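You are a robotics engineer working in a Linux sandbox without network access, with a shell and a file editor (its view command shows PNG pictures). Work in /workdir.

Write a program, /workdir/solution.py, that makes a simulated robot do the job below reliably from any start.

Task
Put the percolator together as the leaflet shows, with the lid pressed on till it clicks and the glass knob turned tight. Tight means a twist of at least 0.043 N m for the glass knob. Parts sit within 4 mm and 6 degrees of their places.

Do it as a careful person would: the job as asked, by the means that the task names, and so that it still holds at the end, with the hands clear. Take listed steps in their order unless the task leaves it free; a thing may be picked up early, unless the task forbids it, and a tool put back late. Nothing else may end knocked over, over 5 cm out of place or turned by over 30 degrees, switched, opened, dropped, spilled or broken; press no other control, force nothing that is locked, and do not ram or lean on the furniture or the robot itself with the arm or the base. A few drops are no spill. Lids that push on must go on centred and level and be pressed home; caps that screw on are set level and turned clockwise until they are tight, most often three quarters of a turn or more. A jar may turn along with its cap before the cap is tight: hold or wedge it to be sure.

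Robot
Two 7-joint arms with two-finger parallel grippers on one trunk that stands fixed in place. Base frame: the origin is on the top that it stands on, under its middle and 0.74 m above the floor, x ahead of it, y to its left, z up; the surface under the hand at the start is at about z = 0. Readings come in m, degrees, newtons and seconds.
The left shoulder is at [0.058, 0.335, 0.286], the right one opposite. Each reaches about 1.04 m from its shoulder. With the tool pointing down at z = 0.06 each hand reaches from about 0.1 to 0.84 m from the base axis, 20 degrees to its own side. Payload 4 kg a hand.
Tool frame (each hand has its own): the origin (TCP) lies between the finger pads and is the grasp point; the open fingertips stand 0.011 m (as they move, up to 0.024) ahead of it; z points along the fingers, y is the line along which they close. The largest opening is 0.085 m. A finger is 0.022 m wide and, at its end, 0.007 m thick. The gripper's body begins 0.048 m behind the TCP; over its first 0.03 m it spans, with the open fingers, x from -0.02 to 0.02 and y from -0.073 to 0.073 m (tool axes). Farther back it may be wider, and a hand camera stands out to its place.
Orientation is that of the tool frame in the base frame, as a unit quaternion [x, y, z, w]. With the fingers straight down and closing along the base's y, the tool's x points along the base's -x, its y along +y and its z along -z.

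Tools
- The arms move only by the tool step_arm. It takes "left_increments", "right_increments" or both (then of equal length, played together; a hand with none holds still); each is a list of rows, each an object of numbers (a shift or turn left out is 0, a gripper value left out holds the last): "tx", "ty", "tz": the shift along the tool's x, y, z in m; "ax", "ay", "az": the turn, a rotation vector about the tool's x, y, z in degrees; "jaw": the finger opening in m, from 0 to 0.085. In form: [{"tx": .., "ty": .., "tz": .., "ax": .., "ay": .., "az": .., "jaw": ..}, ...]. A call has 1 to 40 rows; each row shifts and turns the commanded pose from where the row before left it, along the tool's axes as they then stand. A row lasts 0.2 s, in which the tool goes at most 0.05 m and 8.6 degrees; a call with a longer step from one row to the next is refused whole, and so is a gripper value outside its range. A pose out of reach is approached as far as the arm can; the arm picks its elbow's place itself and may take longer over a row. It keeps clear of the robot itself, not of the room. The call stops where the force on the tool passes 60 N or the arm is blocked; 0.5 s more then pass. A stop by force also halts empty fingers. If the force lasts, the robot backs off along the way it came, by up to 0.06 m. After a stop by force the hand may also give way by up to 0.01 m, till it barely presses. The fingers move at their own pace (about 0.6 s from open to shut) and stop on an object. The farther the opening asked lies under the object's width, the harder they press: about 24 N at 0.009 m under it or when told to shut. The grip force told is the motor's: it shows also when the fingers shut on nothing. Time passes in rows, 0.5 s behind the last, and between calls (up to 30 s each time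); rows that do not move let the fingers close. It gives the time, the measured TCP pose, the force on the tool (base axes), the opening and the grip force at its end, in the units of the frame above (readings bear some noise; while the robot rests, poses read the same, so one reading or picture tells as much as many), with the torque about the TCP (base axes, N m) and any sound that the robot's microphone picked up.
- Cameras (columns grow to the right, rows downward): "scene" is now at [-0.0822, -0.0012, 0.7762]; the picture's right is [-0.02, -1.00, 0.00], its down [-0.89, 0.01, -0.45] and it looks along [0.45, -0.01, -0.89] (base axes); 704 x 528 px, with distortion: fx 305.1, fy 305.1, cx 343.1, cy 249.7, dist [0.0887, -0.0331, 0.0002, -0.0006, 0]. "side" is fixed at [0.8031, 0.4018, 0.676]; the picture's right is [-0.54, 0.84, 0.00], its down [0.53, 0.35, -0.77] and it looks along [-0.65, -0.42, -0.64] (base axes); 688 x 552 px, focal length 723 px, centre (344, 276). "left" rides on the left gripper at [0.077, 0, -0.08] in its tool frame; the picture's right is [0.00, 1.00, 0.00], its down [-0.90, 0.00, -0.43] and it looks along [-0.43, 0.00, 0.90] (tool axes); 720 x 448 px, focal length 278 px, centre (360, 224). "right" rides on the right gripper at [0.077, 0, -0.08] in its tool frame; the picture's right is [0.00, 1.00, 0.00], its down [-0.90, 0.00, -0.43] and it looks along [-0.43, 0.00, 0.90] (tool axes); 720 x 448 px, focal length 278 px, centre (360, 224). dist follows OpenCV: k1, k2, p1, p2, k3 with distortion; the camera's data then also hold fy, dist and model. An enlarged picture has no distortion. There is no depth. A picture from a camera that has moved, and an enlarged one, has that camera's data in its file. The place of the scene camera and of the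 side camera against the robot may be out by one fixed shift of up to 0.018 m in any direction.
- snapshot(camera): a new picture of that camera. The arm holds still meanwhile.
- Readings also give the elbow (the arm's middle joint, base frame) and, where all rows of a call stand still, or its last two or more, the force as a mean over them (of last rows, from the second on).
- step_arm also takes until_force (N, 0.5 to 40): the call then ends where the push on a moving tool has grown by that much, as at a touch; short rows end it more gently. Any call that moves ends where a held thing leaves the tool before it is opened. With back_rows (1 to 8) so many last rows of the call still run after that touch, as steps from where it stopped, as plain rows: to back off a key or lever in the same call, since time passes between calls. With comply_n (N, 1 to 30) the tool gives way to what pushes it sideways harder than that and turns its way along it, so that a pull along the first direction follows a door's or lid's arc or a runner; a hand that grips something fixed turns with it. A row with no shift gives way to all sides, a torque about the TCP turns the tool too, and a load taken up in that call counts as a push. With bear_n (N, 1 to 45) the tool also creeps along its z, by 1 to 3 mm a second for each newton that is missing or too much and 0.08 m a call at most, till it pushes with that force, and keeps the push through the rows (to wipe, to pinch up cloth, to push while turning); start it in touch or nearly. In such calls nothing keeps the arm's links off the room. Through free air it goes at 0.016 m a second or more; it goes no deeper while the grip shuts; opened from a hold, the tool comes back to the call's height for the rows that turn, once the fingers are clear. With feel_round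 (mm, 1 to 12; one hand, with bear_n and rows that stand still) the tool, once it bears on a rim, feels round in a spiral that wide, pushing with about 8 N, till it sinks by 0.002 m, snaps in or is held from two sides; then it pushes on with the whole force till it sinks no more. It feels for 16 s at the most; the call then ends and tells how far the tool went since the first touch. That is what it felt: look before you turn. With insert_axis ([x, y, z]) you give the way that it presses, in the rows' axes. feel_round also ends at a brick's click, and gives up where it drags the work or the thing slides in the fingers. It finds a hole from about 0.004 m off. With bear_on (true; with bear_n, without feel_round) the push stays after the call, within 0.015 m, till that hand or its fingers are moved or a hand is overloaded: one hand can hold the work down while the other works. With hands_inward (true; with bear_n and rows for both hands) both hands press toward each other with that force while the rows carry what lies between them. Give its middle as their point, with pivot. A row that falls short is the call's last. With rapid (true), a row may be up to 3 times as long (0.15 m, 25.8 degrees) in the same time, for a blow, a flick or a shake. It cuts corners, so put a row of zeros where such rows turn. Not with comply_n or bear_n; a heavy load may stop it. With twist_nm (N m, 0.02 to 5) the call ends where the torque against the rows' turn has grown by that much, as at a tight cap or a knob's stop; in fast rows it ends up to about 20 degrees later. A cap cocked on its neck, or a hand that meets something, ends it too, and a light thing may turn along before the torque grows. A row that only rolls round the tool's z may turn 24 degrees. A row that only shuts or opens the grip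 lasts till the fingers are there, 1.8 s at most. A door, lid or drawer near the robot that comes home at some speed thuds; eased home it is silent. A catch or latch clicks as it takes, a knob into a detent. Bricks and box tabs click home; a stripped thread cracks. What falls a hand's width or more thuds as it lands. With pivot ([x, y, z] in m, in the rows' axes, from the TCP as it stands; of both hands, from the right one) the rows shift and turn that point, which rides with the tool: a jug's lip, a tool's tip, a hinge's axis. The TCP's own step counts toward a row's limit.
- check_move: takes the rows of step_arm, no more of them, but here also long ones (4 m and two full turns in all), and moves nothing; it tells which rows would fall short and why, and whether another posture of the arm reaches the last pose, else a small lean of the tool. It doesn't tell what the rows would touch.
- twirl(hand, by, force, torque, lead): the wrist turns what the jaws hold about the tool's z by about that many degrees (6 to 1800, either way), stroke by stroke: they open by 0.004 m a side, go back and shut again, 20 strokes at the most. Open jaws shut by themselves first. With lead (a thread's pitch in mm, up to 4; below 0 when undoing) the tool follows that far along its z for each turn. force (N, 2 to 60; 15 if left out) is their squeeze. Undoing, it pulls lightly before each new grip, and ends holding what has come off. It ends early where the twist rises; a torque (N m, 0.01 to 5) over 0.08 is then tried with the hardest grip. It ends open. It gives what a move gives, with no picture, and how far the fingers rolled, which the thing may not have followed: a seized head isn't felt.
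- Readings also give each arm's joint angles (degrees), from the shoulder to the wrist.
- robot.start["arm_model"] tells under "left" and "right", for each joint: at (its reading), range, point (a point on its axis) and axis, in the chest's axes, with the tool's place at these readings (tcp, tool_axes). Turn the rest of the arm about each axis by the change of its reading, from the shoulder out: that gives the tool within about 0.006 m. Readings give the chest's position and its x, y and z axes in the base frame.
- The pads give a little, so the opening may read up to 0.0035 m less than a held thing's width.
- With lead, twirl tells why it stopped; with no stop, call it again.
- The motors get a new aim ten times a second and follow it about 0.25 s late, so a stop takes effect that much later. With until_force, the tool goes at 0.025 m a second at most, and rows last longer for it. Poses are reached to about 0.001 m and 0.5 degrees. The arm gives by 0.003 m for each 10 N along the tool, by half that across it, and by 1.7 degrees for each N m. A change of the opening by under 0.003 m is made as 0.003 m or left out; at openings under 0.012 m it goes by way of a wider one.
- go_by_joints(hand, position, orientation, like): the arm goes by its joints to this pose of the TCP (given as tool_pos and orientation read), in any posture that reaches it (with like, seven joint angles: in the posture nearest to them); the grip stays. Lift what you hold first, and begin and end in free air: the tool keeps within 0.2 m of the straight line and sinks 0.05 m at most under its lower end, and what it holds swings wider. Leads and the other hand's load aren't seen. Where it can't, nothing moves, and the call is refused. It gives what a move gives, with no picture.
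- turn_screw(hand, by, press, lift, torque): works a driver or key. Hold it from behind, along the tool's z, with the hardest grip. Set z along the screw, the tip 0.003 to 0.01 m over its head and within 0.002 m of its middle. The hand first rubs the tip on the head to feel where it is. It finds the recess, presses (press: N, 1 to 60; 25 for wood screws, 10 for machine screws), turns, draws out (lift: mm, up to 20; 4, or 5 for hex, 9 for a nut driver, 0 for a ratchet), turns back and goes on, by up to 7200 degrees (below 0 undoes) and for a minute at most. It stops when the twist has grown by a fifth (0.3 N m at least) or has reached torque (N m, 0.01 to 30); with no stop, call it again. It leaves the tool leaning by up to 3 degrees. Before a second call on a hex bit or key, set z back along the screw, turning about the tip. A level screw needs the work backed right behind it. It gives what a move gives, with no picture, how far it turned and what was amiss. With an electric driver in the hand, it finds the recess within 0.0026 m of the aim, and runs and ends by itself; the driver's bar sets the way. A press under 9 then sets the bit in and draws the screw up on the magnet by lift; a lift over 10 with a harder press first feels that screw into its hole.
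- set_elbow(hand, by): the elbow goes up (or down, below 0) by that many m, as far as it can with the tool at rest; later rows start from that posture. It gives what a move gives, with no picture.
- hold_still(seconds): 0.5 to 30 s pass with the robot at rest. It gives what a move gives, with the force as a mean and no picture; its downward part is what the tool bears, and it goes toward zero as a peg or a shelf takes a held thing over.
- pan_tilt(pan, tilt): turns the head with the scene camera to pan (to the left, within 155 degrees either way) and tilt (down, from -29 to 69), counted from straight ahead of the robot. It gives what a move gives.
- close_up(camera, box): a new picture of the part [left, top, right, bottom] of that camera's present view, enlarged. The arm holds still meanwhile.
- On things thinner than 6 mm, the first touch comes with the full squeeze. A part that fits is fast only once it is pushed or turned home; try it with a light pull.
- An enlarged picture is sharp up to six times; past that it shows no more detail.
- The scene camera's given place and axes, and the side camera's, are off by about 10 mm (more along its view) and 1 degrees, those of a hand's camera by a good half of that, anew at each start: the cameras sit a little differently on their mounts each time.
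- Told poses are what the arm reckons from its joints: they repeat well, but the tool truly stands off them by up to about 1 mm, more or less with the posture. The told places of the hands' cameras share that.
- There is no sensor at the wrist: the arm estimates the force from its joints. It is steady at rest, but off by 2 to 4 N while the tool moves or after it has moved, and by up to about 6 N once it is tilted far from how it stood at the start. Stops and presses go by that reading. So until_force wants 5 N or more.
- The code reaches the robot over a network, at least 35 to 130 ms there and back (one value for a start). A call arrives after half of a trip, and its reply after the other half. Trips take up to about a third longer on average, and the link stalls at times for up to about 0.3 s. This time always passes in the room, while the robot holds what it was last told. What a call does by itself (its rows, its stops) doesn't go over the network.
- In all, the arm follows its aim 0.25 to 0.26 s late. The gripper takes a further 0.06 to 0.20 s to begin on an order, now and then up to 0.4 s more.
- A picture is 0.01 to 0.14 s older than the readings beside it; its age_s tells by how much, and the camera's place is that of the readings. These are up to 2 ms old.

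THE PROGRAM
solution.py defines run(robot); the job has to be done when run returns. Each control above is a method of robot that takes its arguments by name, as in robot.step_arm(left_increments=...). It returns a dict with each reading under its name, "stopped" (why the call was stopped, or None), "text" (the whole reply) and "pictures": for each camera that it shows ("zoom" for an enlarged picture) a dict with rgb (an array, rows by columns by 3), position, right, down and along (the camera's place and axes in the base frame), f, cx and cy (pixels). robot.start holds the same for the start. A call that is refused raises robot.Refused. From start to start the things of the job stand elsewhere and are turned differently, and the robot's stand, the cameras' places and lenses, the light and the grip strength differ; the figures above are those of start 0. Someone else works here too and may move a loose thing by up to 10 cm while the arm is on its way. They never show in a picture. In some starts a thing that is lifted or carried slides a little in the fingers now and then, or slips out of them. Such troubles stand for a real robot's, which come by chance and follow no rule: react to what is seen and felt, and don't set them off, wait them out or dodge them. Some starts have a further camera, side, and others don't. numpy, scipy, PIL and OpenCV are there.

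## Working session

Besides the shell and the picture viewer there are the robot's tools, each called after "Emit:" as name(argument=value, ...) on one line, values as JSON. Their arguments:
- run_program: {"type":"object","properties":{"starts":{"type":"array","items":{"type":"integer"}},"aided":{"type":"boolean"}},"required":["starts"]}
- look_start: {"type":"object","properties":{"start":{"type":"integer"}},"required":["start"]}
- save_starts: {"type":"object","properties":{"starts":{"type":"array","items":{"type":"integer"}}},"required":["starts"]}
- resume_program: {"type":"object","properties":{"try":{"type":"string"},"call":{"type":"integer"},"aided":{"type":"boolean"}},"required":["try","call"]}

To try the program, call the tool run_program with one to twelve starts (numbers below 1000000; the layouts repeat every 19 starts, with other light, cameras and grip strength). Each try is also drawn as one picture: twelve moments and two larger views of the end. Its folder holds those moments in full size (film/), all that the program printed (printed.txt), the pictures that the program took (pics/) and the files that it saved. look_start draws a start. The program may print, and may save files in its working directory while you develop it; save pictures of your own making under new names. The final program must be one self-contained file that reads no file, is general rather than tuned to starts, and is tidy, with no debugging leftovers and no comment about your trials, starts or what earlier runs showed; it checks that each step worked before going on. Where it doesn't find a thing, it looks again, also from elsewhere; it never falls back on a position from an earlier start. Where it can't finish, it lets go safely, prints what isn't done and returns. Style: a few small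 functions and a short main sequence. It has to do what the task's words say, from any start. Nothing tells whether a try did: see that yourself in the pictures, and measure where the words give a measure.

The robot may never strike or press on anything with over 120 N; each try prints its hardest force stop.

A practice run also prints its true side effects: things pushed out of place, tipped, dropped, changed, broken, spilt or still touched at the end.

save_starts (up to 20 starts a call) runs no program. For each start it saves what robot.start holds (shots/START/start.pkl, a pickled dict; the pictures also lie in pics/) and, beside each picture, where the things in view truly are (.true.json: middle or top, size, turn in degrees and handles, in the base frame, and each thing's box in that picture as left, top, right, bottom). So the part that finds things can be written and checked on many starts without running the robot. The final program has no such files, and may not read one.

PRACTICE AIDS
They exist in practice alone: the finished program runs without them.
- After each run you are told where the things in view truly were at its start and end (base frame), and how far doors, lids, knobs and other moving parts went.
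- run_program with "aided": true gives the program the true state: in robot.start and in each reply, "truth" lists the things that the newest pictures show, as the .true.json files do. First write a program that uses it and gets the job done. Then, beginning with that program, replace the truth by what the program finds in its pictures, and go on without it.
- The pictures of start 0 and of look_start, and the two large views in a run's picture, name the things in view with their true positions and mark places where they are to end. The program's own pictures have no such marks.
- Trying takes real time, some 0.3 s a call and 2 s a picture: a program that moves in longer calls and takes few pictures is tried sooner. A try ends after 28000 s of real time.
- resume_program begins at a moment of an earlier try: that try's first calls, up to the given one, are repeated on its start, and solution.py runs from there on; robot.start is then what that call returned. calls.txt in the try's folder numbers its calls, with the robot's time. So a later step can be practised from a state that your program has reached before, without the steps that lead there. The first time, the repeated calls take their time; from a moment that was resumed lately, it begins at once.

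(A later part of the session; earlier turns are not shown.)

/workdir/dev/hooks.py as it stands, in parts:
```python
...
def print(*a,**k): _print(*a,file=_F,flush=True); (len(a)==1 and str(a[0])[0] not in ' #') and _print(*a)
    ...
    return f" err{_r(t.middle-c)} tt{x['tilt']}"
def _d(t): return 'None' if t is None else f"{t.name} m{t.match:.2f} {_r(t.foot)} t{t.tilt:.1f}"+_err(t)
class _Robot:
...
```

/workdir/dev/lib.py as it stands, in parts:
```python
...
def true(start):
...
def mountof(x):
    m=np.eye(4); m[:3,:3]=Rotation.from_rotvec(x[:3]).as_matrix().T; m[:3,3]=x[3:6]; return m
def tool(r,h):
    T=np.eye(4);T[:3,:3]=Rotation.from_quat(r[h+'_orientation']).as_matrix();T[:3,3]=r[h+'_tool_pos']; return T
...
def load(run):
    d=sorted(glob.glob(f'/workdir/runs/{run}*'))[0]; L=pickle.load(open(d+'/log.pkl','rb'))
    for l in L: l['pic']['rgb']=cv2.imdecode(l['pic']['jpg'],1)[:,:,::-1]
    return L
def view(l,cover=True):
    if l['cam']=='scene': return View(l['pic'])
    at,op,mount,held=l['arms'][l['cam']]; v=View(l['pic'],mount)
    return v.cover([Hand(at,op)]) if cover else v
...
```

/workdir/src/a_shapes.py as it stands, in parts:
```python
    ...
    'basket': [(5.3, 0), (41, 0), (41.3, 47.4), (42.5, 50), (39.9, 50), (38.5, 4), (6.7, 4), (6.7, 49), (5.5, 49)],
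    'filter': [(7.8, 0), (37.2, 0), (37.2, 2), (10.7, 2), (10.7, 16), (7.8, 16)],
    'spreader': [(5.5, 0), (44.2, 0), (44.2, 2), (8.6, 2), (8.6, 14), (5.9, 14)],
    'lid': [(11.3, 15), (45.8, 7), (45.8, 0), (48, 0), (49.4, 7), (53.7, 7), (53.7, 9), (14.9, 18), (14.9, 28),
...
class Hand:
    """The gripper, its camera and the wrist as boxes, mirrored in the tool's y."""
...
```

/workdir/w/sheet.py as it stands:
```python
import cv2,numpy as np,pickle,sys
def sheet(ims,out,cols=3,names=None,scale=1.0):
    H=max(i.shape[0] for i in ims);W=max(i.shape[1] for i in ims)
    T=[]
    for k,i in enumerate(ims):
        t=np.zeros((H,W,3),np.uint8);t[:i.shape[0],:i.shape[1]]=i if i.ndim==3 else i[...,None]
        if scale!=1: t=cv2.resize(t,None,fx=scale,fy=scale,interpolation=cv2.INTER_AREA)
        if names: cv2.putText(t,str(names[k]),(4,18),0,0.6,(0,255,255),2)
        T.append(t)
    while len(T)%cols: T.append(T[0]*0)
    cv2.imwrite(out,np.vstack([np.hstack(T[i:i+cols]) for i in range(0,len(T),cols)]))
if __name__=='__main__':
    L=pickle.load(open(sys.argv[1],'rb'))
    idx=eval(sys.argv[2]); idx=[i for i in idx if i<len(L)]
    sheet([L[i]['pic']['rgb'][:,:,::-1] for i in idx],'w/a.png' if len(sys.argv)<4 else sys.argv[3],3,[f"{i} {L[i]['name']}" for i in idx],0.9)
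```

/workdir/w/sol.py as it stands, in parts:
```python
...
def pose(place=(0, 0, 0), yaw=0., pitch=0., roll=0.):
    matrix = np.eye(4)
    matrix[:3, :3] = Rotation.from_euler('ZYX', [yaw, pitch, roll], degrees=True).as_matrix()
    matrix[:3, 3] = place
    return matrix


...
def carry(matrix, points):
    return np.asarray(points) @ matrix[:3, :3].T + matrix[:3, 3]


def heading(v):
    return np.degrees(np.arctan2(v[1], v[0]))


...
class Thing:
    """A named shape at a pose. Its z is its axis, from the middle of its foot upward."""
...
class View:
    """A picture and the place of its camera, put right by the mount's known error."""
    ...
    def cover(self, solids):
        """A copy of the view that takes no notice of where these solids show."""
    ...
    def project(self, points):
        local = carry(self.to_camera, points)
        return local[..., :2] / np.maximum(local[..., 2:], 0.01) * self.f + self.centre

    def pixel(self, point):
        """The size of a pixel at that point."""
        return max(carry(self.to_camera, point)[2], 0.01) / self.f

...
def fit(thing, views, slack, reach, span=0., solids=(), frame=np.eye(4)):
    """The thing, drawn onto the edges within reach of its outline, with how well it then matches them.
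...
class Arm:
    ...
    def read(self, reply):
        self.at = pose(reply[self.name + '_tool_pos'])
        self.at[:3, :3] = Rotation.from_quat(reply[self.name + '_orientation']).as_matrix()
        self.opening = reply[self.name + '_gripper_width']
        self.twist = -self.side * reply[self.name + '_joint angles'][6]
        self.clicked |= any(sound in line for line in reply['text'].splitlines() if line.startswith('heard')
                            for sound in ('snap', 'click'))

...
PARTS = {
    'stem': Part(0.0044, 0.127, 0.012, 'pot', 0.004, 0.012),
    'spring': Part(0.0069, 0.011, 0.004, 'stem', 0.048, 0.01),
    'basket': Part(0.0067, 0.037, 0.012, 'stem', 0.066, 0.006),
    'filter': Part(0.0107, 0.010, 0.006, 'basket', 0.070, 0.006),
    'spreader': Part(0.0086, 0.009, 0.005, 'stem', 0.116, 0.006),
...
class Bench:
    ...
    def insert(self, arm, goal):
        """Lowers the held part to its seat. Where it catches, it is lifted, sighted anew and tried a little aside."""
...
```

```bash
cd /workdir; export OMP_NUM_THREADS=1 OPENBLAS_NUM_THREADS=1; cat runs/017*/dev.txt | head -150; python3 - <<'E'
import json,glob
for s in (0,4,7):
    T={}
    for f in glob.glob(f'/workdir/shots/{s}/pics/*.true.json'):
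        for t in json.load(open(f))['things']: T[t['name']]=t
    for k,t in T.items(): print(s,{a:b for a,b in t.items() if a not in('box',)})
E
```

```text
## prepare () call 0 t 0 pic 0
 survey[7] 
      leaflet m0.91 [583.6, -60.1, 22.8] t0.4
      pot m0.00 [297.6, -45.7, 20.0] t0.0 err[-6.6, -5.2, 19.5] tt0
      fittings m0.80 [297.6, -45.7, 20.0] t0.0
 calibrate[13] left [-1.0, -2.1, -2.7] [0.07, -0.45, 0.41] res 0.52 pot m0.00 [303.5, -40.1, 0.0] t0.0 err[-0.7, 0.4, -0.5] tt0
 calibrate[19] right [4.1, 1.7, -3.6] [-0.13, -0.03, -0.34] res 0.53 pot m0.00 [303.8, -40.0, 0.0] t0.0 err[-0.4, 0.5, -0.5] tt0
 survey[27] 
      leaflet m0.91 [589.6, -54.5, 2.9] t0.4
      pot m0.00 [303.8, -40.0, 0.0] t0.0 err[-0.4, 0.5, -0.5] tt0
      fittings m0.66 [303.8, -40.0, 0.0] t0.0
      basket m0.82 [305.0, 190.2, 4.7] t0.3 err[4.0, 1.1, -3.4] tt0
      lid m0.86 [389.2, -371.9, 2.2] t0.5 err[1.1, -2.9, -5.8] tt0
      filter m0.91 [429.3, 184.4, -14.4] t0.3 err[16.3, 4.3, -22.4] tt0
      spreader m0.82 [253.6, -230.6, -7.7] t0.6 err[5.7, -3.7, -15.7] tt0
      stem m0.80 [387.4, 314.2, 6.5] t0.3 err[5.3, 0.9, -1.5] tt0
      knob m0.51 [242.4, -359.4, 0.8] t0.0 err[0.4, -2.4, -7.6] tt0
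      spring m0.51 [324.5, 292.0, 1.0] t0.0 err[4.5, 2.0, -7.0] tt0
 prepare[27] drift [6.0, 5.6, -19.9]
## put_in ('stem',) call 51 t 75 pic 28
 choose[27] left grasp [-2.0, 0.0, 0.0] goal [304.0, -40.0, 143.0] [-60.0, 0.0, -0.0] pot True
 inspect[29] stem m0.77 [381.8, 313.0, 9.2] t0.3 err[0.1, 0.2, 1.2] tt0
 choose[29] left grasp [-3.0, -0.0, -0.0] goal [304.0, -40.0, 143.0] [-60.0, 0.0, -0.0] pot True
 grip[30] stem m0.78 [381.9, 312.9, 9.5] t0.3 err[0.2, 0.1, 1.5] tt0 w 0.0088 off [0.1, 0.2, -0.3]
 check_grip[32] shift [-0.5, -0.6, -0.3] turn 0.3 stem m0.76 [279.1, 2.5, 153.5] t0.5 err[-0.2, -0.3, 1.5] tt0
 sight[32] [303.2, -40.1, 129.0] rel pot [0.0, 0.0] m0.98 err[-1.0, 0.3, -0.5] tt0
 lower[32] off [0.8, -0.3, -0.7] foot 1.3 F [0.8, -0.3, 1.6]
 in_place[34] ok rel [-0.3, -0.3, 0.7] stem m0.70 [303.0, -40.3, 4.7] t0.2 err[-0.8, -0.3, 0.7] tt0
## put_in ('spring',) call 75 t 114 pic 35
 choose[34] left grasp [45.0, -0.0, 0.0] goal [303.0, -40.0, 105.0] [-60.0, 0.0, -0.0] pot True
 inspect[36] spring m0.51 [324.5, 297.4, 2.5] t0.0 err[4.5, 7.4, -5.5] tt0
 choose[36] left grasp [-15.0, -0.0, -0.0] goal [303.0, -40.0, 105.0] [-60.0, 0.0, -0.0] pot True
the spring has moved
## put_in ('spring',) call 84 t 129 pic 38
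 choose[37] left grasp [45.0, -0.0, 0.0] goal [303.0, -40.0, 105.0] [-60.0, 0.0, -0.0] pot True
 inspect[39] spring m0.63 [245.1, 349.1, 4.3] t0.0 err[-1.9, 0.1, -3.7] tt0
 choose[39] left grasp [-0.0, -20.0, -0.0] goal [306.0, -45.0, 116.0] [-60.0, -20.0, -0.0] pot True
 inspect[41] spring m0.62 [245.7, 348.8, 5.8] t0.0 err[-1.3, -0.2, -2.2] tt0
 choose[41] left grasp [-0.0, -20.0, -0.0] goal [306.0, -45.0, 116.0] [-60.0, -20.0, -0.0] pot True
   [97] NOTE ['stopped in row 5 (left hand): the force on the tool changed by as much as was asked; the c']
 grip[42] spring m0.64 [245.1, 348.9, 3.7] t0.0 err[-1.9, -0.1, -4.3] tt0 w 0.0143 off [0.9, -0.4, 2.7]
 check_grip[44] shift [-2.0, -0.2, -2.7] turn 0.3 spring m0.54 [277.6, 4.6, 173.9] t0.4 err[-1.4, 2.6, -1.1] tt0
 sight[45] [303.7, -40.3, 146.0] rel pot [-0.3, 0.2] m0.60 err[-0.3, -0.1, -0.5] tt0
   [108] NOTE ['stopped in row 4 (left hand): the force on the tool changed by as much as was asked; the c']
 lower[45] off [0.2, -1.0, 58.3] foot 144.4 F [0.2, -0.2, 1.0]
 check_grip[47] shift [-0.5, 0.1, -0.6] turn 0.6 spring m0.49 [278.4, 2.7, 172.2] t0.5 err[-1.7, 2.7, -0.8] tt6
 sight[48] [303.8, -40.5, 146.0] rel pot [-0.2, 0.1] m0.67 err[-0.2, -0.1, -0.5] tt0
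 lower[48] off [0.6, 0.2, 0.2] foot 86.3 F [-0.3, 0.0, 1.4]
 in_place[50] ok rel [-0.2, -0.2, 2.0] spring m0.48 [303.2, -40.3, 50.0] t0.1 err[-0.8, -0.3, 2.0] tt0
## put_in ('basket',) call 125 t 172 pic 51
 choose[50] left grasp [-25.0, -0.0, -0.0] goal [303.0, -40.0, 115.0] [-60.0, 0.0, -0.0] pot True
 inspect[52] basket m0.83 [300.5, 189.0, 7.8] t0.3 err[-0.6, 0.1, -0.2] tt0
 choose[52] left grasp [-30.0, 0.0, -0.0] goal [303.0, -40.0, 115.0] [-60.0, 0.0, -0.0] pot True
 grip[53] basket m0.81 [300.6, 189.2, 8.1] t0.2 err[-0.5, 0.3, 0.1] tt0 w 0.0136 off [0.4, -0.0, -0.3]
 check_grip[55] shift [0.0, -0.4, -0.7] turn 0.2 basket m0.83 [273.2, 12.6, 171.3] t0.2 err[0.2, 0.6, 0.3] tt0
 sight[56] [303.4, -40.5, 146.0] rel pot [0.1, -0.2] m0.65 err[-0.9, 0.2, -0.5] tt0
 lower[56] off [-0.5, 0.3, 2.8] foot 66.8 F [0.2, -0.1, 5.0]
 in_place[58] ok rel [-0.9, -0.1, 0.4] basket m0.85 [302.4, -39.9, 66.4] t0.4 err[-0.5, 0.1, 0.4] tt0
## put_in ('filter',) call 150 t 200 pic 59
 choose[58] left grasp [-14.0, 1.0, -1.0] goal [303.0, -40.0, 104.0] [-60.0, 0.0, -0.0] pot True
 inspect[60] filter m0.90 [409.9, 180.3, -1.1] t0.6 err[-3.1, 0.4, -9.1] tt0
 choose[60] left grasp [-18.0, -0.0, -1.0] goal [303.0, -40.0, 104.0] [-60.0, 0.0, -0.0] pot True
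 grip[61] filter m0.74 [410.2, 180.7, 4.4] t0.3 err[-2.8, 0.8, -3.6] tt0 w 0.0221 off [0.6, -0.6, 2.2]
 check_grip[63] shift [0.4, -0.1, -1.2] turn 0.2 filter m0.80 [276.0, 8.5, 172.3] t0.5 err[-1.1, 2.5, -2.7] tt1
 sight[63] [302.6, -40.0, 146.0] rel pot [-0.8, -0.1] m0.74 err[-0.8, 0.6, -0.5] tt0
   [169] NOTE ['stopped in row 10 (left hand): the force on the tool changed by as much as was asked; the ']
 lower[63] off [0.2, -0.2, 38.3] foot 112.3 F [-0.3, -0.8, 3.2]
 check_grip[65] shift [0.1, -0.0, -0.2] turn 0.3 filter m0.83 [275.9, 8.1, 170.4] t0.5 err[-1.1, 3.0, -2.6] tt0
 sight[65] [302.8, -40.3, 146.0] rel pot [-0.8, -0.2] m0.76 err[-0.6, 0.4, -0.5] tt0
   [178] NOTE ['stopped in row 10 (left hand): the force on the tool changed by as much as was asked; the ']
 lower[65] off [0.7, -1.1, 39.2] foot 113.2 F [-0.6, 0.3, 2.6]
 check_grip[67] shift [0.0, 0.4, 0.1] turn 0.1 filter m0.81 [275.3, 7.7, 170.5] t0.2 err[-1.6, 2.6, -2.5] tt0
 sight[67] [302.5, -40.2, 146.0] rel pot [-0.8, -0.1] m0.76 err[-0.9, 0.4, -0.5] tt0
   [187] NOTE ['stopped in row 10 (left hand): the force on the tool changed by as much as was asked; the ']
 lower[67] off [1.2, 0.2, 38.9] foot 112.9 F [0.8, 0.0, 2.1]
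 check_grip[69] shift [0.0, -0.4, 0.2] turn 0.0 filter m0.80 [275.3, 7.3, 170.5] t0.1 err[-1.7, 2.3, -2.5] tt0
 sight[69] [302.8, -40.3, 146.0] rel pot [-0.8, -0.3] m0.75 err[-0.6, 0.4, -0.5] tt0
   [196] NOTE ['stopped in row 10 (left hand): the force on the tool changed by as much as was asked; the ']
 lower[69] off [0.4, -0.8, 38.3] foot 112.3 F [-1.1, -1.1, 1.3]
 check_grip[71] shift [-0.3, -0.0, -0.1] turn 0.1 filter m0.82 [275.7, 7.5, 171.2] t0.2 err[-1.3, 2.6, -2.8] tt0
 sight[71] [302.7, -40.5, 146.0] rel pot [-0.8, -0.4] m0.75 err[-0.7, 0.4, -0.5] tt0
   [205] NOTE ['stopped in row 10 (left hand): the force on the tool changed by as much as was asked; the ']
 lower[71] off [-0.2, -1.3, 38.8] foot 112.8 F [-0.4, -0.6, 3.7]
 check_grip[73] shift [0.1, 0.0, -0.2] turn 0.0 filter m0.81 [275.7, 7.4, 170.7] t0.2 err[-1.3, 2.4, -3.3] tt0
 sight[73] [303.3, -40.2, 146.0] rel pot [-0.2, -0.1] m0.76 err[-0.7, 0.4, -0.5] tt0
   [214] NOTE ['stopped in row 10 (left hand): the force on the tool changed by as much as was asked; the ']
 lower[73] off [0.5, -0.5, 39.1] foot 113.1 F [0.2, -0.4, 1.7]
the filter does not go in
   [218] NOTE ['stopped in row 8 (left hand): the force on the tool changed by as much as was asked; the c']
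 lower[73] off [-0.1, 0.8, 10.3] foot 5.9 F [0.5, -1.0, 2.7]
## put_in ('filter',) call 220 t 283 pic 74
 choose[73] left grasp [-19.0, -0.0, -0.0] goal [303.0, -40.0, 104.0] [-90.0, 0.0, -0.0] pot True
 inspect[75] filter m0.89 [409.6, 181.4, -1.0] t0.5 err[-2.4, 0.4, -9.0] tt0
 choose[75] left grasp [-18.0, -0.0, -0.0] goal [303.0, -40.0, 104.0] [-90.0, 0.0, -0.0] pot True
 grip[76] filter m0.75 [410.0, 181.7, 4.4] t0.3 err[-2.0, 0.8, -3.6] tt0 w 0.0211 off [1.4, -0.3, 2.3]
 check_grip[78] shift [1.6, -0.2, -1.6] turn 0.4 filter m0.81 [304.0, 14.1, 171.7] t0.3 err[0.0, 3.1, -2.3] tt0
 sight[78] [303.5, -40.3, 146.0] rel pot [0.1, -0.3] m0.77 err[-0.8, 0.4, -0.5] tt0
   [238] NOTE ['stopped in row 10 (left hand): the force on the tool changed by as much as was asked; the ']
 lower[78] off [0.3, -0.0, 39.0] foot 113.0 F [1.4, 0.6, 1.1]
 check_grip[80] shift [-0.2, 0.2, -0.3] turn 0.3 filter m0.80 [303.3, 15.1, 170.4] t0.3 err[0.3, 3.0, -2.6] tt0
 sight[80] [303.8, -40.4, 146.0] rel pot [0.1, -0.4] m0.79 err[-0.6, 0.4, -0.5] tt0
   [247] NOTE ['stopped in row 10 (left hand): the force on the tool changed by as much as was asked; the ']
 lower[80] off [0.2, 0.2, 39.1] foot 113.1 F [-0.6, -0.6, 1.7]
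 check_grip[82] shift [0.3, -0.0, 0.5] turn 0.4 filter m0.79 [303.8, 14.7, 170.0] t0.2 err[-0.2, 2.8, -3.0] tt0
 sight[82] [303.5, -40.5, 146.0] rel pot [0.2, -0.4] m0.80 err[-0.9, 0.3, -0.5] tt0
   [256] NOTE ['stopped in row 10 (left hand): the force on the tool changed by as much as was asked; the ']
 lower[82] off [-0.5, -0.5, 39.1] foot 113.1 F [-0.5, 1.4, 4.0]
 check_grip[84] shift [0.1, -0.4, 0.1] turn 0.1 filter m0.82 [302.7, 14.6, 170.8] t0.2 err[-0.3, 2.6, -2.2] tt0
 sight[84] [303.9, -40.8, 146.0] rel pot [0.3, -0.5] m0.81 err[-0.6, 0.1, -0.5] tt0
   [265] NOTE ['stopped in row 11 (left hand): the force on the tool changed by as much as was asked; the ']
 lower[84] off [-0.0, -0.7, 38.4] foot 112.4 F [0.9, -0.9, 2.0]
 check_grip[86] shift [-0.1, 0.4, 0.7] turn 0.4 filter m0.80 [303.4, 14.4, 170.4] t0.3 err[-0.6, 2.3, -2.6] tt0
 sight[86] [303.7, -40.9, 146.0] rel pot [0.3, -0.6] m0.78 err[-0.9, 0.2, -0.5] tt0
   [274] NOTE ['stopped in row 11 (left hand): the force on the tool changed by as much as was asked; the ']
 lower[86] off [-0.0, -0.8, 38.2] foot 112.2 F [-0.7, -0.8, 3.3]
 check_grip[88] shift [-0.1, -0.3, -0.6] turn 0.3 filter m0.81 [303.8, 14.9, 171.0] t0.3 err[-0.2, 3.0, -3.0] tt1
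 sight[88] [304.2, -40.7, 146.0] rel pot [0.7, -0.7] m0.79 err[-0.7, 0.4, -0.5] tt0
   [283] NOTE ['stopped in row 10 (left hand): the force on the tool changed by as much as was asked; the ']
 lower[88] off [0.7, -0.3, 38.7] foot 112.7 F [-0.4, -1.2, 2.6]
the filter does not go in
   [287] NOTE ['stopped in row 8 (left hand): the force on the tool changed by as much as was asked; the c']
 lower[88] off [-0.2, -0.3, 10.4] foot 5.7 F [-1.0, -1.0, 2.7]
## put_in ('filter',) call 289 t 365 pic 89
 choose[88] left grasp [-23.0, 0.0, -1.0] goal [303.0, -40.0, 104.0] [-60.0, 0.0, -0.0] pot True
 inspect[90] filter m0.89 [409.5, 181.6, -1.2] t0.5 err[-2.4, 0.6, -9.2] tt0
 choose[90] left grasp [-27.0, -0.0, -0.0] goal [303.0, -40.0, 104.0] [-60.0, 0.0, -0.0] pot True
 grip[91] filter m0.79 [410.2, 181.8, 4.1] t0.1 err[-1.8, 0.9, -3.9] tt0 w 0.0218 off [0.9, -0.1, 2.4]
 check_grip[93] shift [0.6, -0.2, -1.1] turn 0.1 filter m0.79 [277.2, 8.4, 171.6] t0.4 err[-1.8, 2.3, -2.4] tt0
 sight[93] [304.1, -40.8, 146.0] rel pot [0.6, -0.7] m0.77 err[-0.7, 0.4, -0.5] tt0
   [309] NOTE ['stopped in row 10 (left hand): the force on the tool changed by as much as was asked; the ']
 lower[93] off [0.8, -0.9, 38.7] foot 112.7 F [-1.2, -0.6, 3.2]
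 check_grip[95] shift [0.1, -0.3, 0.1] turn 0.3 filter m0.80 [276.1, 8.7, 170.4] t0.5 err[-1.8, 2.7, -2.6] tt0
 sight[95] [304.2, -40.9, 146.0] rel pot [0.7, -0.9] m0.79 err[-0.7, 0.5, -0.5] tt0
   [318] NOTE ['stopped in row 10 (left hand): the force on the tool changed by as much as was asked; the ']
 lower[95] off [0.4, -0.7, 38.4] foot 112.4 F [0.1, 0.2, 2.8]
 check_grip[97] shift [-0.4, -0.1, -0.2] turn 0.1 filter m0.81 [275.7, 7.6, 171.5] t0.3 err[-1.3, 2.7, -2.5] tt0
 sight[97] [304.2, -41.0, 146.0] rel pot [0.6, -1.0] m0.77 err[-0.7, 0.4, -0.5] tt0
   [327] NOTE ['stopped in row 10 (left hand): the force on the tool changed by as much as was asked; the ']
 lower[97] off [0.1, -0.2, 38.8] foot 112.8 F [-0.5, -1.2, 2.9]
 check_grip[99] shift [0.3, -0.1, 0.1] turn 0.1 filter m0.81 [276.1, 7.5, 171.1] t0.1 err[-0.9, 2.5, -2.9] tt0
 sight[99] [304.2, -41.4, 146.0] rel pot [0.6, -1.2] m0.77 err[-0.6, 0.2, -0.5] tt0
   [336] NOTE ['stopped in row 10 (left hand): the force on the tool changed by as much as was asked; the ']
 lower[99] off [0.4, -1.1, 38.3] foot 112.3 F [0.3, -0.1, 2.5]
 check_grip[101] shift [-0.4, 0.0, 0.3] turn 0.1 filter m0.81 [275.4, 7.5, 170.5] t0.2 err[-1.6, 2.4, -2.5] tt0
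 sight[101] [304.1, -41.1, 146.0] rel pot [0.6, -1.3] m0.75 err[-0.8, 0.6, -0.5] tt0
   [345] NOTE ['stopped in row 11 (left hand): the force on the tool changed by as much as was asked; the ']
 lower[101] off [0.0, -0.1, 38.1] foot 112.1 F [0.6, -1.8, 2.6]
 check_grip[103] shift [0.6, 0.4, -1.0] turn 0.2 filter m0.80 [275.1, 6.2, 172.0] t0.1 err[-1.9, 2.2, -3.0] tt0
 sight[103] [304.0, -41.5, 146.0] rel pot [0.6, -1.2] m0.77 err[-0.8, 0.1, -0.5] tt0
   [354] NOTE ['stopped in row 10 (left hand): the force on the tool changed by as much as was asked; the ']
0 {'name': 'percolator pot', 'centre': [0.288, -0.004, 0.065], 'size': [0.184, 0.113, 0.129], 'yaw': -88.0, 'tilt': 0, 'foot_top_z': [0.0, 0.129]}
0 {'name': 'pump stem', 'centre': [0.361, 0.308, 0.079], 'size': [0.054, 0.054, 0.142], 'yaw': 107.0, 'tilt': 0, 'foot_top_z': [0.008, 0.15]}
0 {'name': 'basket spring', 'centre': [0.343, 0.158, 0.017], 'size': [0.015, 0.014, 0.018], 'yaw': -4.0, 'tilt': 0, 'foot_top_z': [0.008, 0.026]}
0 {'name': 'coffee basket', 'centre': [0.252, 0.161, 0.033], 'size': [0.086, 0.086, 0.05], 'yaw': -68.0, 'tilt': 0, 'foot_top_z': [0.008, 0.058]}
0 {'name': 'filter disc', 'centre': [0.213, 0.329, 0.016], 'size': [0.075, 0.075, 0.016], 'yaw': -110.0, 'tilt': 0, 'foot_top_z': [0.008, 0.024]}
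0 {'name': 'spreader plate', 'centre': [0.209, -0.249, 0.015], 'size': [0.089, 0.089, 0.014], 'yaw': -178.0, 'tilt': 0, 'foot_top_z': [0.008, 0.022]}
0 {'name': 'percolator lid', 'centre': [0.375, -0.327, 0.022], 'size': [0.107, 0.107, 0.028], 'yaw': -155.0, 'tilt': 10, 'foot_top_z': [-0.004, 0.048]}
0 {'name': 'glass knob', 'centre': [0.178, -0.333, 0.024], 'size': [0.034, 0.034, 0.031], 'yaw': -97.0, 'tilt': 0, 'foot_top_z': [0.008, 0.039]}
0 {'name': 'percolator leaflet', 'centre': [0.558, 0.012, 0.133], 'size': [0.42, 0.193, 0.265], 'yaw': -91.0, 'tilt': 0, 'foot_top_z': [0.0, 0.265]}
0 {'name': 'percolator lid board', 'centre': [0.256, -0.272, 0.004], 'size': [0.25, 0.245, 0.008], 'yaw': -97.0, 'tilt': 0, 'foot_top_z': [0.0, 0.008]}
0 {'name': 'percolator parts board', 'centre': [0.28, 0.262, 0.01], 'size': [0.25, 0.245, 0.019], 'yaw': -78.0, 'tilt': 0, 'foot_top_z': [0.0, 0.019]}
4 {'name': 'percolator pot', 'centre': [0.296, -0.025, 0.065], 'size': [0.184, 0.113, 0.129], 'yaw': 118.0, 'tilt': 0, 'foot_top_z': [0.0, 0.129]}
4 {'name': 'pump stem', 'centre': [0.382, 0.313, 0.079], 'size': [0.054, 0.054, 0.142], 'yaw': -104.0, 'tilt': 0, 'foot_top_z': [0.008, 0.15]}
4 {'name': 'basket spring', 'centre': [0.32, 0.29, 0.017], 'size': [0.015, 0.014, 0.018], 'yaw': -78.0, 'tilt': 0, 'foot_top_z': [0.008, 0.026]}
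4 {'name': 'coffee basket', 'centre': [0.301, 0.189, 0.033], 'size': [0.086, 0.086, 0.05], 'yaw': -76.0, 'tilt': 0, 'foot_top_z': [0.008, 0.058]}
4 {'name': 'filter disc', 'centre': [0.413, 0.18, 0.016], 'size': [0.075, 0.075, 0.016], 'yaw': 7.0, 'tilt': 0, 'foot_top_z': [0.008, 0.024]}
4 {'name': 'spreader plate', 'centre': [0.248, -0.227, 0.015], 'size': [0.089, 0.089, 0.014], 'yaw': -88.0, 'tilt': 0, 'foot_top_z': [0.008, 0.022]}
4 {'name': 'percolator lid', 'centre': [0.388, -0.369, 0.022], 'size': [0.107, 0.107, 0.028], 'yaw': 59.0, 'tilt': 0, 'foot_top_z': [0.008, 0.036]}
4 {'name': 'glass knob', 'centre': [0.242, -0.357, 0.024], 'size': [0.034, 0.034, 0.031], 'yaw': -88.0, 'tilt': 0, 'foot_top_z': [0.008, 0.039]}
4 {'name': 'percolator leaflet', 'centre': [0.59, -0.053, 0.133], 'size': [0.42, 0.193, 0.265], 'yaw': -85.0, 'tilt': 0, 'foot_top_z': [0.0, 0.265]}
4 {'name': 'percolator lid board', 'centre': [0.309, -0.284, 0.004], 'size': [0.25, 0.245, 0.008], 'yaw': -88.0, 'tilt': 0, 'foot_top_z': [0.0, 0.008]}
4 {'name': 'percolator parts board', 'centre': [0.31, 0.273, 0.01], 'size': [0.25, 0.245, 0.019], 'yaw': -86.0, 'tilt': 0, 'foot_top_z': [0.0, 0.019]}
7 {'name': 'percolator pot', 'centre': [0.352, -0.01, 0.065], 'size': [0.184, 0.113, 0.129], 'yaw': -97.0, 'tilt': 0, 'foot_top_z': [0.0, 0.129]}
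7 {'name': 'pump stem', 'centre': [0.373, 0.307, 0.079], 'size': [0.054, 0.054, 0.142], 'yaw': -90.0, 'tilt': 0, 'foot_top_z': [0.008, 0.15]}
7 {'name': 'basket spring', 'centre': [0.361, 0.246, 0.017], 'size': [0.015, 0.014, 0.018], 'yaw': 167.0, 'tilt': 0, 'foot_top_z': [0.008, 0.026]}
7 {'name': 'coffee basket', 'centre': [0.296, 0.159, 0.033], 'size': [0.086, 0.086, 0.05], 'yaw': -18.0, 'tilt': 0, 'foot_top_z': [0.008, 0.058]}
7 {'name': 'filter disc', 'centre': [0.256, 0.308, 0.016], 'size': [0.075, 0.075, 0.016], 'yaw': -90.0, 'tilt': 0, 'foot_top_z': [0.008, 0.024]}
7 {'name': 'spreader plate', 'centre': [0.371, -0.186, 0.015], 'size': [0.089, 0.089, 0.014], 'yaw': -4.0, 'tilt': 0, 'foot_top_z': [0.008, 0.022]}
7 {'name': 'percolator lid', 'centre': [0.201, -0.152, 0.019], 'size': [0.107, 0.107, 0.028], 'yaw': 91.0, 'tilt': 6, 'foot_top_z': [-0.003, 0.041]}
7 {'name': 'glass knob', 'centre': [0.215, -0.317, 0.024], 'size': [0.034, 0.034, 0.031], 'yaw': -166.0, 'tilt': 0, 'foot_top_z': [0.008, 0.039]}
7 {'name': 'percolator leaflet', 'centre': [0.587, 0.062, 0.133], 'size': [0.42, 0.193, 0.265], 'yaw': -100.0, 'tilt': 0, 'foot_top_z': [0.0, 0.265]}
7 {'name': 'percolator parts board', 'centre': [0.311, 0.247, 0.01], 'size': [0.25, 0.245, 0.019], 'yaw': -90.0, 'tilt': 0, 'foot_top_z': [0.0, 0.019]}
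7 {'name': 'percolator lid board', 'centre': [0.31, -0.275, 0.004], 'size': [0.25, 0.245, 0.008], 'yaw': -90.0, 'tilt': 0, 'foot_top_z': [0.0, 0.008]}
```

```bash
cd /workdir; export OMP_NUM_THREADS=1 OPENBLAS_NUM_THREADS=1; cat dev/prof2.py; python3 - <<'E'
import sys; sys.path.insert(0,'dev')
from lib import *
for run in ('008_start4','009_start4'):
    L=pickle.load(open(f'runs/{run}/log.pkl','rb'))
    print(run,len(L),type(L[0]),L[0].keys() if isinstance(L[0],dict) else len(L[0]))
    print([ (i,l.get('name',l.get('tag'))) for i,l in enumerate(L)])
print(pickle.load(open('w/cal8.pkl','rb')))
E
```

```text
import sys;sys.path[:0]=['dev','w','src']
from prof import *
PROFILE['knob']=[(6.8,0),(10.3,0),(10.3,8),(16.7,8),(16.3,24),(12.2,31),(0,34),(0,28),(6.8,24)]
PROFILE['lid']=[(11.3,7),(45,7),(45,0),(47.5,0),(49.5,3),(49.5,8),(53.5,8),(53.5,10),(15,19),(15,28),(11.3,28)]
PROFILE['stem']=[(0,0),(27,0),(24.5,6),(4.4,14),(4.4,39.5),(7.5,41),(7.5,44),(4.4,44),(4.4,138),(3.5,142),(2.7,142),(2.7,120),(0,120)]
PROFILE['spring']=[(5.2,0),(6.8,0),(6.8,18),(5.2,18)]
PROFILE['basket']=[(5.2,0),(40.5,0),(41.3,47),(43,50),(40.3,50),(39,4),(6.8,4),(6.8,50),(5.2,50)]
def v9(name,i,z):
    l=L9[i]; return View(l['pic'],M[l['hand']][:6]),np.array([.3037,-.0397,z]),UP.copy()
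def before(name,i,xy):
    l=L8[i]; return View(l['pic'],M[l['hand']][:6]),np.r_[xy,.008],UP.copy()
def job(name,items,fixed,zfix,reaches=(2.5,1.5,1,.6,.5)):
    P0=np.array(PROFILE[name],float); free=np.ones(P0.shape,bool); free[P0[:,0]==0,0]=False
    for i,j in fixed: free[i,j]=False
    n=free.sum(); x=np.zeros(n+5*len(items))
    def unpack(x):
        P=P0.copy(); P[free]+=x[:n]; out=[]
        for k,(v,o,u) in enumerate(items):
            y=x[n+5*k:][:5]; B=basis(u); R=Rot.from_rotvec(np.radians(y[3]*B[0]+y[4]*B[1])); out.append((o+y[:3]/1e3,R.apply(B)))
        return P,out
    for it,reach in enumerate(reaches):
        P,poses=unpack(x); E=[]
        for (v,_,u0),(o,B) in zip(items,poses):
            ids=outline(name,o,B[2],v.eye,P); B1=basis(B[2]); ids[:,3]+=np.arctan2(B1[0]@B[1],B1[0]@B[0])
            X,T=points(ids,P/1e3,o,B); mm=np.linalg.norm(o-v.eye)/v.f*1e3
            q,nn,st,ins=search(v,X,T,max(2,reach/mm)); ok=st>0.008; E.append((ids[ok],q[ok],nn[ok],mm,np.sqrt(np.minimum(st[ok]/0.04,1))))
        def res(x):
            P,poses=unpack(x); r=[]
            for (v,_,_),(o,B),(ids,q,nn,mm,w) in zip(items,poses,E):
                r.append(((v.project(points(ids,P/1e3,o,B)[0])-q)*nn).sum(1)*mm*w)
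            y=x[n:].reshape(-1,5); s=reach/6
            return np.r_[np.concatenate(r)/s/np.sqrt(1+abs(np.concatenate(r))/s)**1.5,x[:n]*(30 if it<2 else 1),(y/2).ravel(),(y[zfix,2:]*[5,10,10]).ravel()]
        x=least_squares(res,x,max_nfev=15).x
    P,poses=unpack(x); print(name,[tuple(p) for p in P.round(2).tolist()]); print(x[n:].reshape(-1,5).round(1).tolist())
    return [draw(v,name,o,B[2],P) for (v,_,_),(o,B) in zip(items,poses)]
def off(it,d): return it[0],it[1]+np.array(d)/1e3,it[2]
J={
'stem':lambda:job('stem',[init('stem',i) for i in (10,11,12,13,14)]+[v9('stem',4,.004),v9('stem',5,.004)],[(0,1),(1,1),(9,1),(10,1)],[0,5,6]),
'spring':lambda:job('spring',[init('spring',i) for i in (15,17,18,19)],[(0,1),(1,1),(2,1),(3,1)],[0],(1,.7,.5,.4,.3)),
'basket':lambda:job('basket',[init('basket',i) for i in (20,21,22,23,24)]+[v9('',16,.066),v9('',17,.066)],[(1,1),(3,1),(4,1)],[0,5,6]),
'filter':lambda:job('filter',[before('filter',25,(.413,.18))]+[init('filter',i) for i in (26,27,28,29)]+[v9('',22,.07)],[(1,1),(4,1),(5,1)],[0,5]),
'spreader':lambda:job('spreader',[before('',30,(.248,-.227))]+[init('spreader',i) for i in (31,32,33,34)],[(1,1),(4,1),(5,1)],[0]),
'lid':lambda:job('lid',[before('',35,(.388,-.369))]+[off(init('lid',i),d) for i,d in ((36,(0,0,-2)),(37,(-1,0,0)),(38,(-3,0,-1)),(39,(-3,0,-1)))]+[v9('',34,.121),v9('',35,.121)],[(2,1),(3,1),(9,1),(10,1)],[0,5,6]),
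'knob':lambda:job('knob',[before('',40,(.242,-.357))]+[off(init('knob',i),d) for i,d in ((42,(0,0,-4)),(43,(0,0,-5.5)),(44,(0,2,-4)))],[(0,1),(1,1)],[0],(2,1.5,1,.7,.6)),
'pot':lambda:job('pot',[(View(l['pic'],M[l['hand']][:6]),np.r_[M[l['hand']][6:8],0],UP) for l in L8[:10]],[(0,1),(1,1),(3,1),(4,1)],list(range(10))),
}
if __name__=='__main__':
    ims=[]
    for k in sys.argv[1:]: ims+=J[k]()
    sheet(ims,'w/a.png',4,None,0.66)
008_start4 45 <class 'dict'> dict_keys(['name', 'hand', 'pic', 'read', 'truth'])
[(0, 'pot'), (1, 'pot'), (2, 'pot'), (3, 'pot'), (4, 'pot'), (5, 'pot'), (6, 'pot'), (7, 'pot'), (8, 'pot'), (9, 'pot'), (10, 'pump stem before'), (11, 'pump stem'), (12, 'pump stem held'), (13, 'pump stem'), (14, 'pump stem'), (15, 'basket spring before'), (16, 'basket spring'), (17, 'basket spring held'), (18, 'basket spring'), (19, 'basket spring'), (20, 'coffee basket before'), (21, 'coffee basket'), (22, 'coffee basket held'), (23, 'coffee basket'), (24, 'coffee basket'), (25, 'filter disc before'), (26, 'filter disc'), (27, 'filter disc held'), (28, 'filter disc'), (29, 'filter disc'), (30, 'spreader plate before'), (31, 'spreader plate'), (32, 'spreader plate held'), (33, 'spreader plate'), (34, 'spreader plate'), (35, 'percolator lid before'), (36, 'percolator lid'), (37, 'percolator lid held'), (38, 'percolator lid'), (39, 'percolator lid'), (40, 'glass knob before'), (41, 'glass knob'), (42, 'glass knob held'), (43, 'glass knob'), (44, 'glass knob')]
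009_start4 45 <class 'dict'> dict_keys(['name', 'hand', 'pic', 'read', 'truth'])
[(0, 'pump stem before'), (1, 'pump stem held'), (2, 'pump stem over'), (3, 'pump stem in'), (4, 'pump stem done'), (5, 'pump stem done2'), (6, 'basket spring before'), (7, 'basket spring held'), (8, 'basket spring over'), (9, 'basket spring in'), (10, 'basket spring done'), (11, 'basket spring done2'), (12, 'coffee basket before'), (13, 'coffee basket held'), (14, 'coffee basket over'), (15, 'coffee basket in'), (16, 'coffee basket done'), (17, 'coffee basket done2'), (18, 'filter disc before'), (19, 'filter disc held'), (20, 'filter disc over'), (21, 'filter disc in'), (22, 'filter disc done'), (23, 'filter disc done2'), (24, 'spreader plate before'), (25, 'spreader plate held'), (26, 'spreader plate over'), (27, 'spreader plate in'), (28, 'spreader plate done'), (29, 'spreader plate done2'), (30, 'percolator lid before'), (31, 'percolator lid held'), (32, 'percolator lid over'), (33, 'percolator lid in'), (34, 'percolator lid done'), (35, 'percolator lid done2'), (36, 'glass knob before'), (37, 'glass knob held'), (38, 'glass knob over'), (39, 'glass knob in'), (40, 'glass knob done'), (41, 'glass knob done2'), (42, 'twirl'), (43, 'twirl'), (44, 'twirl')]
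{'left': array([ 0.00128526,  0.01080517, -0.00553605, -0.0003769 , -0.00276379, -0.00199251,  0.30353175, -0.03988671,  0.04943369,  0.12899971]), 'right': array([ 0.00114883,  0.00366452, -0.000121  ,  0.00454153,  0.00182221, -0.00363397,  0.30387268, -0.04003954,  0.04966278,  0.12900008])}
```

```bash
cd /workdir; export OMP_NUM_THREADS=1 OPENBLAS_NUM_THREADS=1; cat >> dev/lib.py <<'E'
def polar(v,at,h,r0,r1,n=160,m=720,gain=2):
    a=np.linspace(0,2*np.pi,m,endpoint=False)+np.radians(heading(carry(inv(at),v.eye))); r=np.linspace(r1,r0,n)[:,None]/1e3
    P=carry(at,np.dstack([r*np.cos(a),r*np.sin(a),h/1e3+0*r*a]))
    im=cv2.remap(v.image[:,:,::-1].copy(),v.project(P).astype(np.float32),None,cv2.INTER_CUBIC)
    im=(255*np.clip((im-im.mean())*gain+.5,0,1)).astype(np.uint8)
    for k in range(int(np.ceil(r0)),int(r1)+1):
        y=int(round((r1-k)/(r1-r0)*(n-1)))
        for x in range(0,m,90): cv2.line(im,(x,y),(x+6,y),(0,0,255),1)
        cv2.putText(im,str(k),(8,y+4),0,.35,(0,255,255),1)
    return im
def old(run,i):
    C=pickle.load(open('/workdir/w/cal8.pkl','rb')); l=_old(run)[i]; return View(l['pic'],mountof(C[l['hand']])),l
@lru_cache
def _old(run): return pickle.load(open(f'/workdir/runs/{run}_start4/log.pkl','rb'))
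E
python3 - <<'E'
import sys; sys.path.insert(0,'dev')
from lib import *
L=load('017'); ims=[]
for v,name,xy,h,rr in ((view(L[60]),'filter',(.413,.180),2,(32,41)),(view(L[61]),'filter',(.413,.180),2,(32,41)),(old('008',25)[0],'filter',(.413,.180),2,(32,41)),(old('008',30)[0],'spreader',(.248,-.227),2,(39,48)),(old('009',24)[0],'spreader',(.248,-.227),2,(39,48))):
    t=fit(Thing(name,pose((*xy,.008))),[v],(2,2,0,0,0,0),.002,.002)
    t2=fit(t,[v],(5,5,20,0,0,0),.002,.002)
    print(name,t.foot*1e3,t.match,t2.foot*1e3,t2.match,v.eye)
    ims.append(polar(v,t.at,h,*rr,n=140,m=900))
cv2.imwrite('w/a.png',np.vstack(ims))
E
```

```text
filter [412.68986438 180.04144542   8.        ] 0.6442793607711792 [409.88385889 180.32030984  -1.05773514] 0.9007565379142761 [0.49081442 0.16205635 0.30081018]
filter [412.47039596 180.53760164   8.        ] 0.6428788304328918 [409.92872008 180.85455835   3.98490477] 0.8965164422988892 [0.48762803 0.15843157 0.15280255]
filter [412.92980259 180.30098157   8.        ] 0.6065431833267212 [410.32570521 181.2642922    3.47158379] 0.8844843506813049 [0.48248792 0.14014078 0.15600659]
spreader [ 247.89136753 -226.29485004    8.        ] 0.4490557909011841 [ 246.93482633 -224.48999257    4.2124541 ] 0.6521807909011841 [ 0.2893045  -0.29541427  0.15710447]
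spreader [ 247.38435832 -227.3665917     8.        ] 0.45993176102638245 [ 246.17819915 -226.44225183    4.61497295] 0.7201151251792908 [ 0.32431701 -0.23095784  0.16074609]
```

View /workdir/w/a.png

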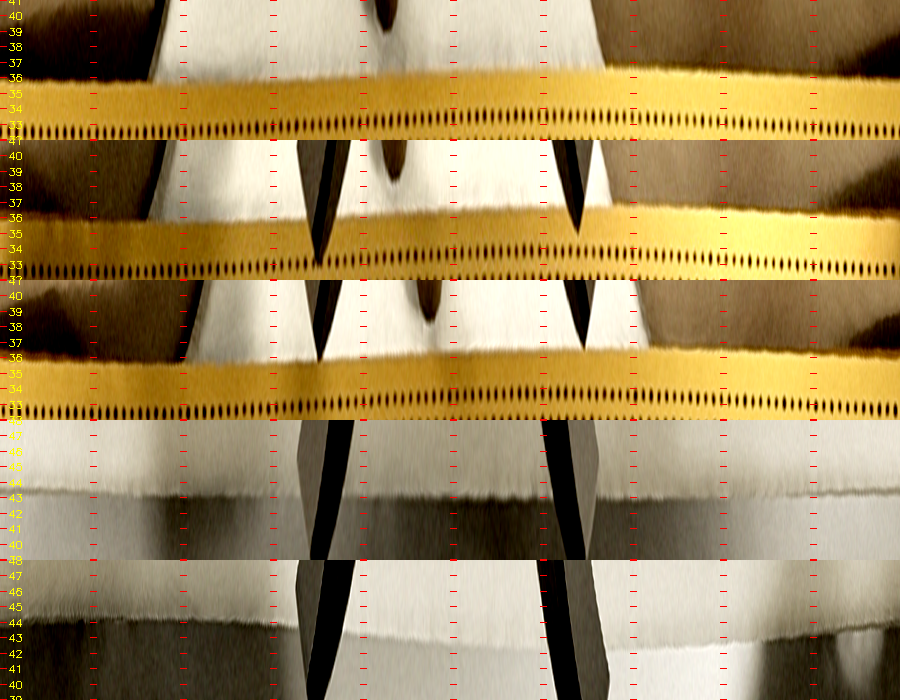

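```bash
cd /workdir; export OMP_NUM_THREADS=1 OPENBLAS_NUM_THREADS=1; sed -i "s/(37.2, 0), (37.2, 2)/(36.2, 0), (36.2, 2)/; s/(44.2, 0), (44.2, 2)/(43.1, 0), (43.1, 2)/" src/a_shapes.py
cat > dev/t_size.py <<'E'
import sys; sys.path.insert(0,'dev')
from lib import *
L=load('017')
def o(run,i):
    v,l=old(run,i); h=l['hand']; return v.cover([Hand(tool(l['read'],h),l['read'][h+'_gripper_width'])])
XY=dict(stem=(.382,.313),spring=(.320,.290),basket=(.301,.189),filter=(.413,.18),spreader=(.248,-.227),lid=(.388,-.369),knob=(.242,-.357))
J=[]
for k,(n,xy) in enumerate(XY.items()):
    J+=[(n,xy,.008,o('008',10+5*k)),(n,xy,.008,o('009',6*k))]
    J+=[(n,(.3037,-.0399),PARTS[n].seat+.001*(n=='knob'),o('009',6*k+j)) for j in (4,5)]
J+=[('stem',XY['stem'],.008,view(L[i])) for i in (29,30)]+[('spring',(.247,.349),.008,view(L[i])) for i in (39,41,42)]+[('spring',XY['spring'],.008,view(L[36]))]
J+=[('basket',XY['basket'],.008,view(L[i])) for i in (52,53)]+[('filter',XY['filter'],.008,view(L[i])) for i in (60,61)]
if __name__=='__main__':
  for n,xy,z,v in sorted(J,key=lambda j:j[0]):
    if sys.argv[1:] and n not in sys.argv[1:]: continue
    t0=Thing(n,pose((*xy,z))); solids=[Thing('pot',pose((.3037,-.0399,0)))]+[Thing(k,pose((.3037,-.0399,PARTS[k].seat))) for k in list(PARTS)[:list(PARTS).index(n)]] if abs(xy[1]+.04)<.01 else []
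    t=fit(t0,[v],(2,2,0,0,0,0),.0015,.003,solids)
    t2=fit(t,[v],(8,8,20,0,0,0),.001,.003,solids)
    print(f'{n:9}',((t.foot-t0.foot)*1e3).round(1),f'{t.match:.2f}',((t2.foot-t0.foot)*1e3).round(1),f'{t2.match:.2f} dist {norm(v.eye-t0.middle):.3f} scale {100*(norm(v.eye-t2.middle)/norm(v.eye-t.middle)-1):.1f}% px {v.pixel(t.middle)*1e3:.2f}','IN' if solids else '')
E
python3 dev/t_size.py
```

```text
basket    [-0.7  0.1  0. ] 0.82 [-0.7  0.1 -0.1] 0.83 dist 0.164 scale 0.1% px 0.27 
basket    [-0.5 -0.1  0. ] 0.83 [-0.7 -0.2 -0.3] 0.83 dist 0.164 scale 0.2% px 0.27 
basket    [-1.3 -0.1  0. ] 0.83 [-1.3 -0.1  0. ] 0.84 dist 0.205 scale -0.0% px 0.38 IN
basket    [-1.  -0.4  0. ] 0.86 [-1.  -0.4 -0. ] 0.86 dist 0.223 scale 0.0% px 0.37 IN
basket    [-0.6  0.2  0. ] 0.84 [-0.7  0.2 -0.3] 0.84 dist 0.279 scale 0.1% px 0.36 
basket    [-0.5  0.5  0. ] 0.80 [-0.4  0.5  0.2] 0.81 dist 0.170 scale -0.1% px 0.31 
filter    [-0.5  0.1  0. ] 0.80 [-0.8  0.2 -0.5] 0.82 dist 0.161 scale 0.4% px 0.23 
filter    [-0.7 -0.   0. ] 0.80 [-1.   0.1 -0.8] 0.83 dist 0.161 scale 0.5% px 0.23 
filter    [-1.1 -0.6  0. ] 0.78 [-1.3 -0.2 -0.7] 0.79 dist 0.217 scale 0.4% px 0.40 IN
filter    [-1.2 -1.   0. ] 0.70 [-1.4 -1.2 -0.6] 0.71 dist 0.236 scale 0.3% px 0.39 IN
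filter    [-0.8 -0.3  0. ] 0.86 [-1.  -0.2 -1.1] 0.87 dist 0.296 scale 0.4% px 0.28 
filter    [-1.   0.2  0. ] 0.85 [-1.   0.2 -0.1] 0.87 dist 0.157 scale 0.1% px 0.23 
knob      [-1.1 -0.1  0. ] 0.63 [-0.8 -0.1  0.3] 0.63 dist 0.157 scale -0.3% px 0.14 
knob      [-1.2  0.1  0. ] 0.54 [-1.1  0.   0.1] 0.55 dist 0.157 scale -0.1% px 0.14 
knob      [-1.3 -0.7  0. ] 0.67 [-0.5 -0.8  0.6] 0.66 dist 0.145 scale -0.7% px 0.28 IN
knob      [ 0.3 -0.4  0. ] 0.51 [ 0.3 -0.1 -0.5] 0.52 dist 0.164 scale 0.4% px 0.27 IN
lid       [-0.2 -0.5  0. ] 0.88 [-0.  -0.5  0.4] 0.88 dist 0.174 scale -0.3% px 0.30 
lid       [-0.5 -0.   0. ] 0.90 [-0.3 -0.   0.4] 0.90 dist 0.170 scale -0.2% px 0.30 
lid       [-0.1 -0.6  0. ] 0.86 [ 0.  -0.6  0.4] 0.86 dist 0.153 scale -0.3% px 0.31 IN
lid       [ 0.2 -0.1  0. ] 0.87 [ 0.2 -0.3  0.4] 0.87 dist 0.186 scale -0.2% px 0.31 IN
spreader  [0.  0.7 0. ] 0.71 [-0.   0.8 -0.1] 0.71 dist 0.163 scale 0.1% px 0.25 
spreader  [-0.   0.5  0. ] 0.77 [0.1 0.5 0.4] 0.78 dist 0.165 scale -0.3% px 0.25 
spreader  [-1.1 -0.8  0. ] 0.41 [-2.  -0.1 -3.8] 0.61 dist 0.179 scale 2.1% px 0.33 IN
spreader  [ 0.6 -0.6  0. ] 0.41 [-0.6  1.6 -4.7] 0.68 dist 0.197 scale 2.6% px 0.33 IN
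spring    [0.4 0.4 0. ] 0.63 [0.7 0.4 0.5] 0.64 dist 0.162 scale -0.4% px 0.10 
spring    [-0.1  0.4  0. ] 0.64 [ 0.4  0.3 -0.1] 0.66 dist 0.164 scale -0.1% px 0.10 
spring    [0.1 0.1 0. ] 0.53 [-0.1  0.5 -1.3] 0.52 dist 0.237 scale 0.6% px 0.43 IN
spring    [-0.7  1.7  0. ] 0.59 [0.1 2.2 3.3] 0.55 dist 0.255 scale -1.3% px 0.42 IN
spring    [-0.2  0.3  0. ] 0.61 [-1.5  0.2 -2.8] 0.62 dist 0.313 scale 1.0% px 0.18 
spring    [-0.6 -0.2  0. ] 0.62 [-1.3 -0.2 -2.2] 0.62 dist 0.296 scale 0.8% px 0.18 
spring    [-0.1  0.1  0. ] 0.65 [-2.4  0.1 -1.9] 0.66 dist 0.154 scale 1.9% px 0.09 
spring    [-0.5 -0.3  0. ] 0.63 [-0.8 -0.5 -1.2] 0.63 dist 0.297 scale 0.4% px 0.18 
stem      [-0.6  0.2  0. ] 0.77 [-0.6  0.2  0. ] 0.77 dist 0.203 scale -0.0% px 0.36 
stem      [-0.7  0.3  0. ] 0.76 [-0.6  0.3  0.2] 0.76 dist 0.203 scale -0.1% px 0.36 
stem      [-0.9  1.4  0. ] 0.67 [-1.   1.5 -1.3] 0.70 dist 0.221 scale 0.6% px 0.40 IN
stem      [-0.6  0.4  0. ] 0.65 [-1.3  0.  -1.8] 0.66 dist 0.239 scale 0.8% px 0.40 IN
stem      [-0.3  0.3  0. ] 0.76 [-0.3  0.3 -0. ] 0.76 dist 0.261 scale 0.0% px 0.52 
stem      [-0.3  0.1  0. ] 0.79 [-0.2  0.   0.8] 0.79 dist 0.212 scale -0.4% px 0.47 
```

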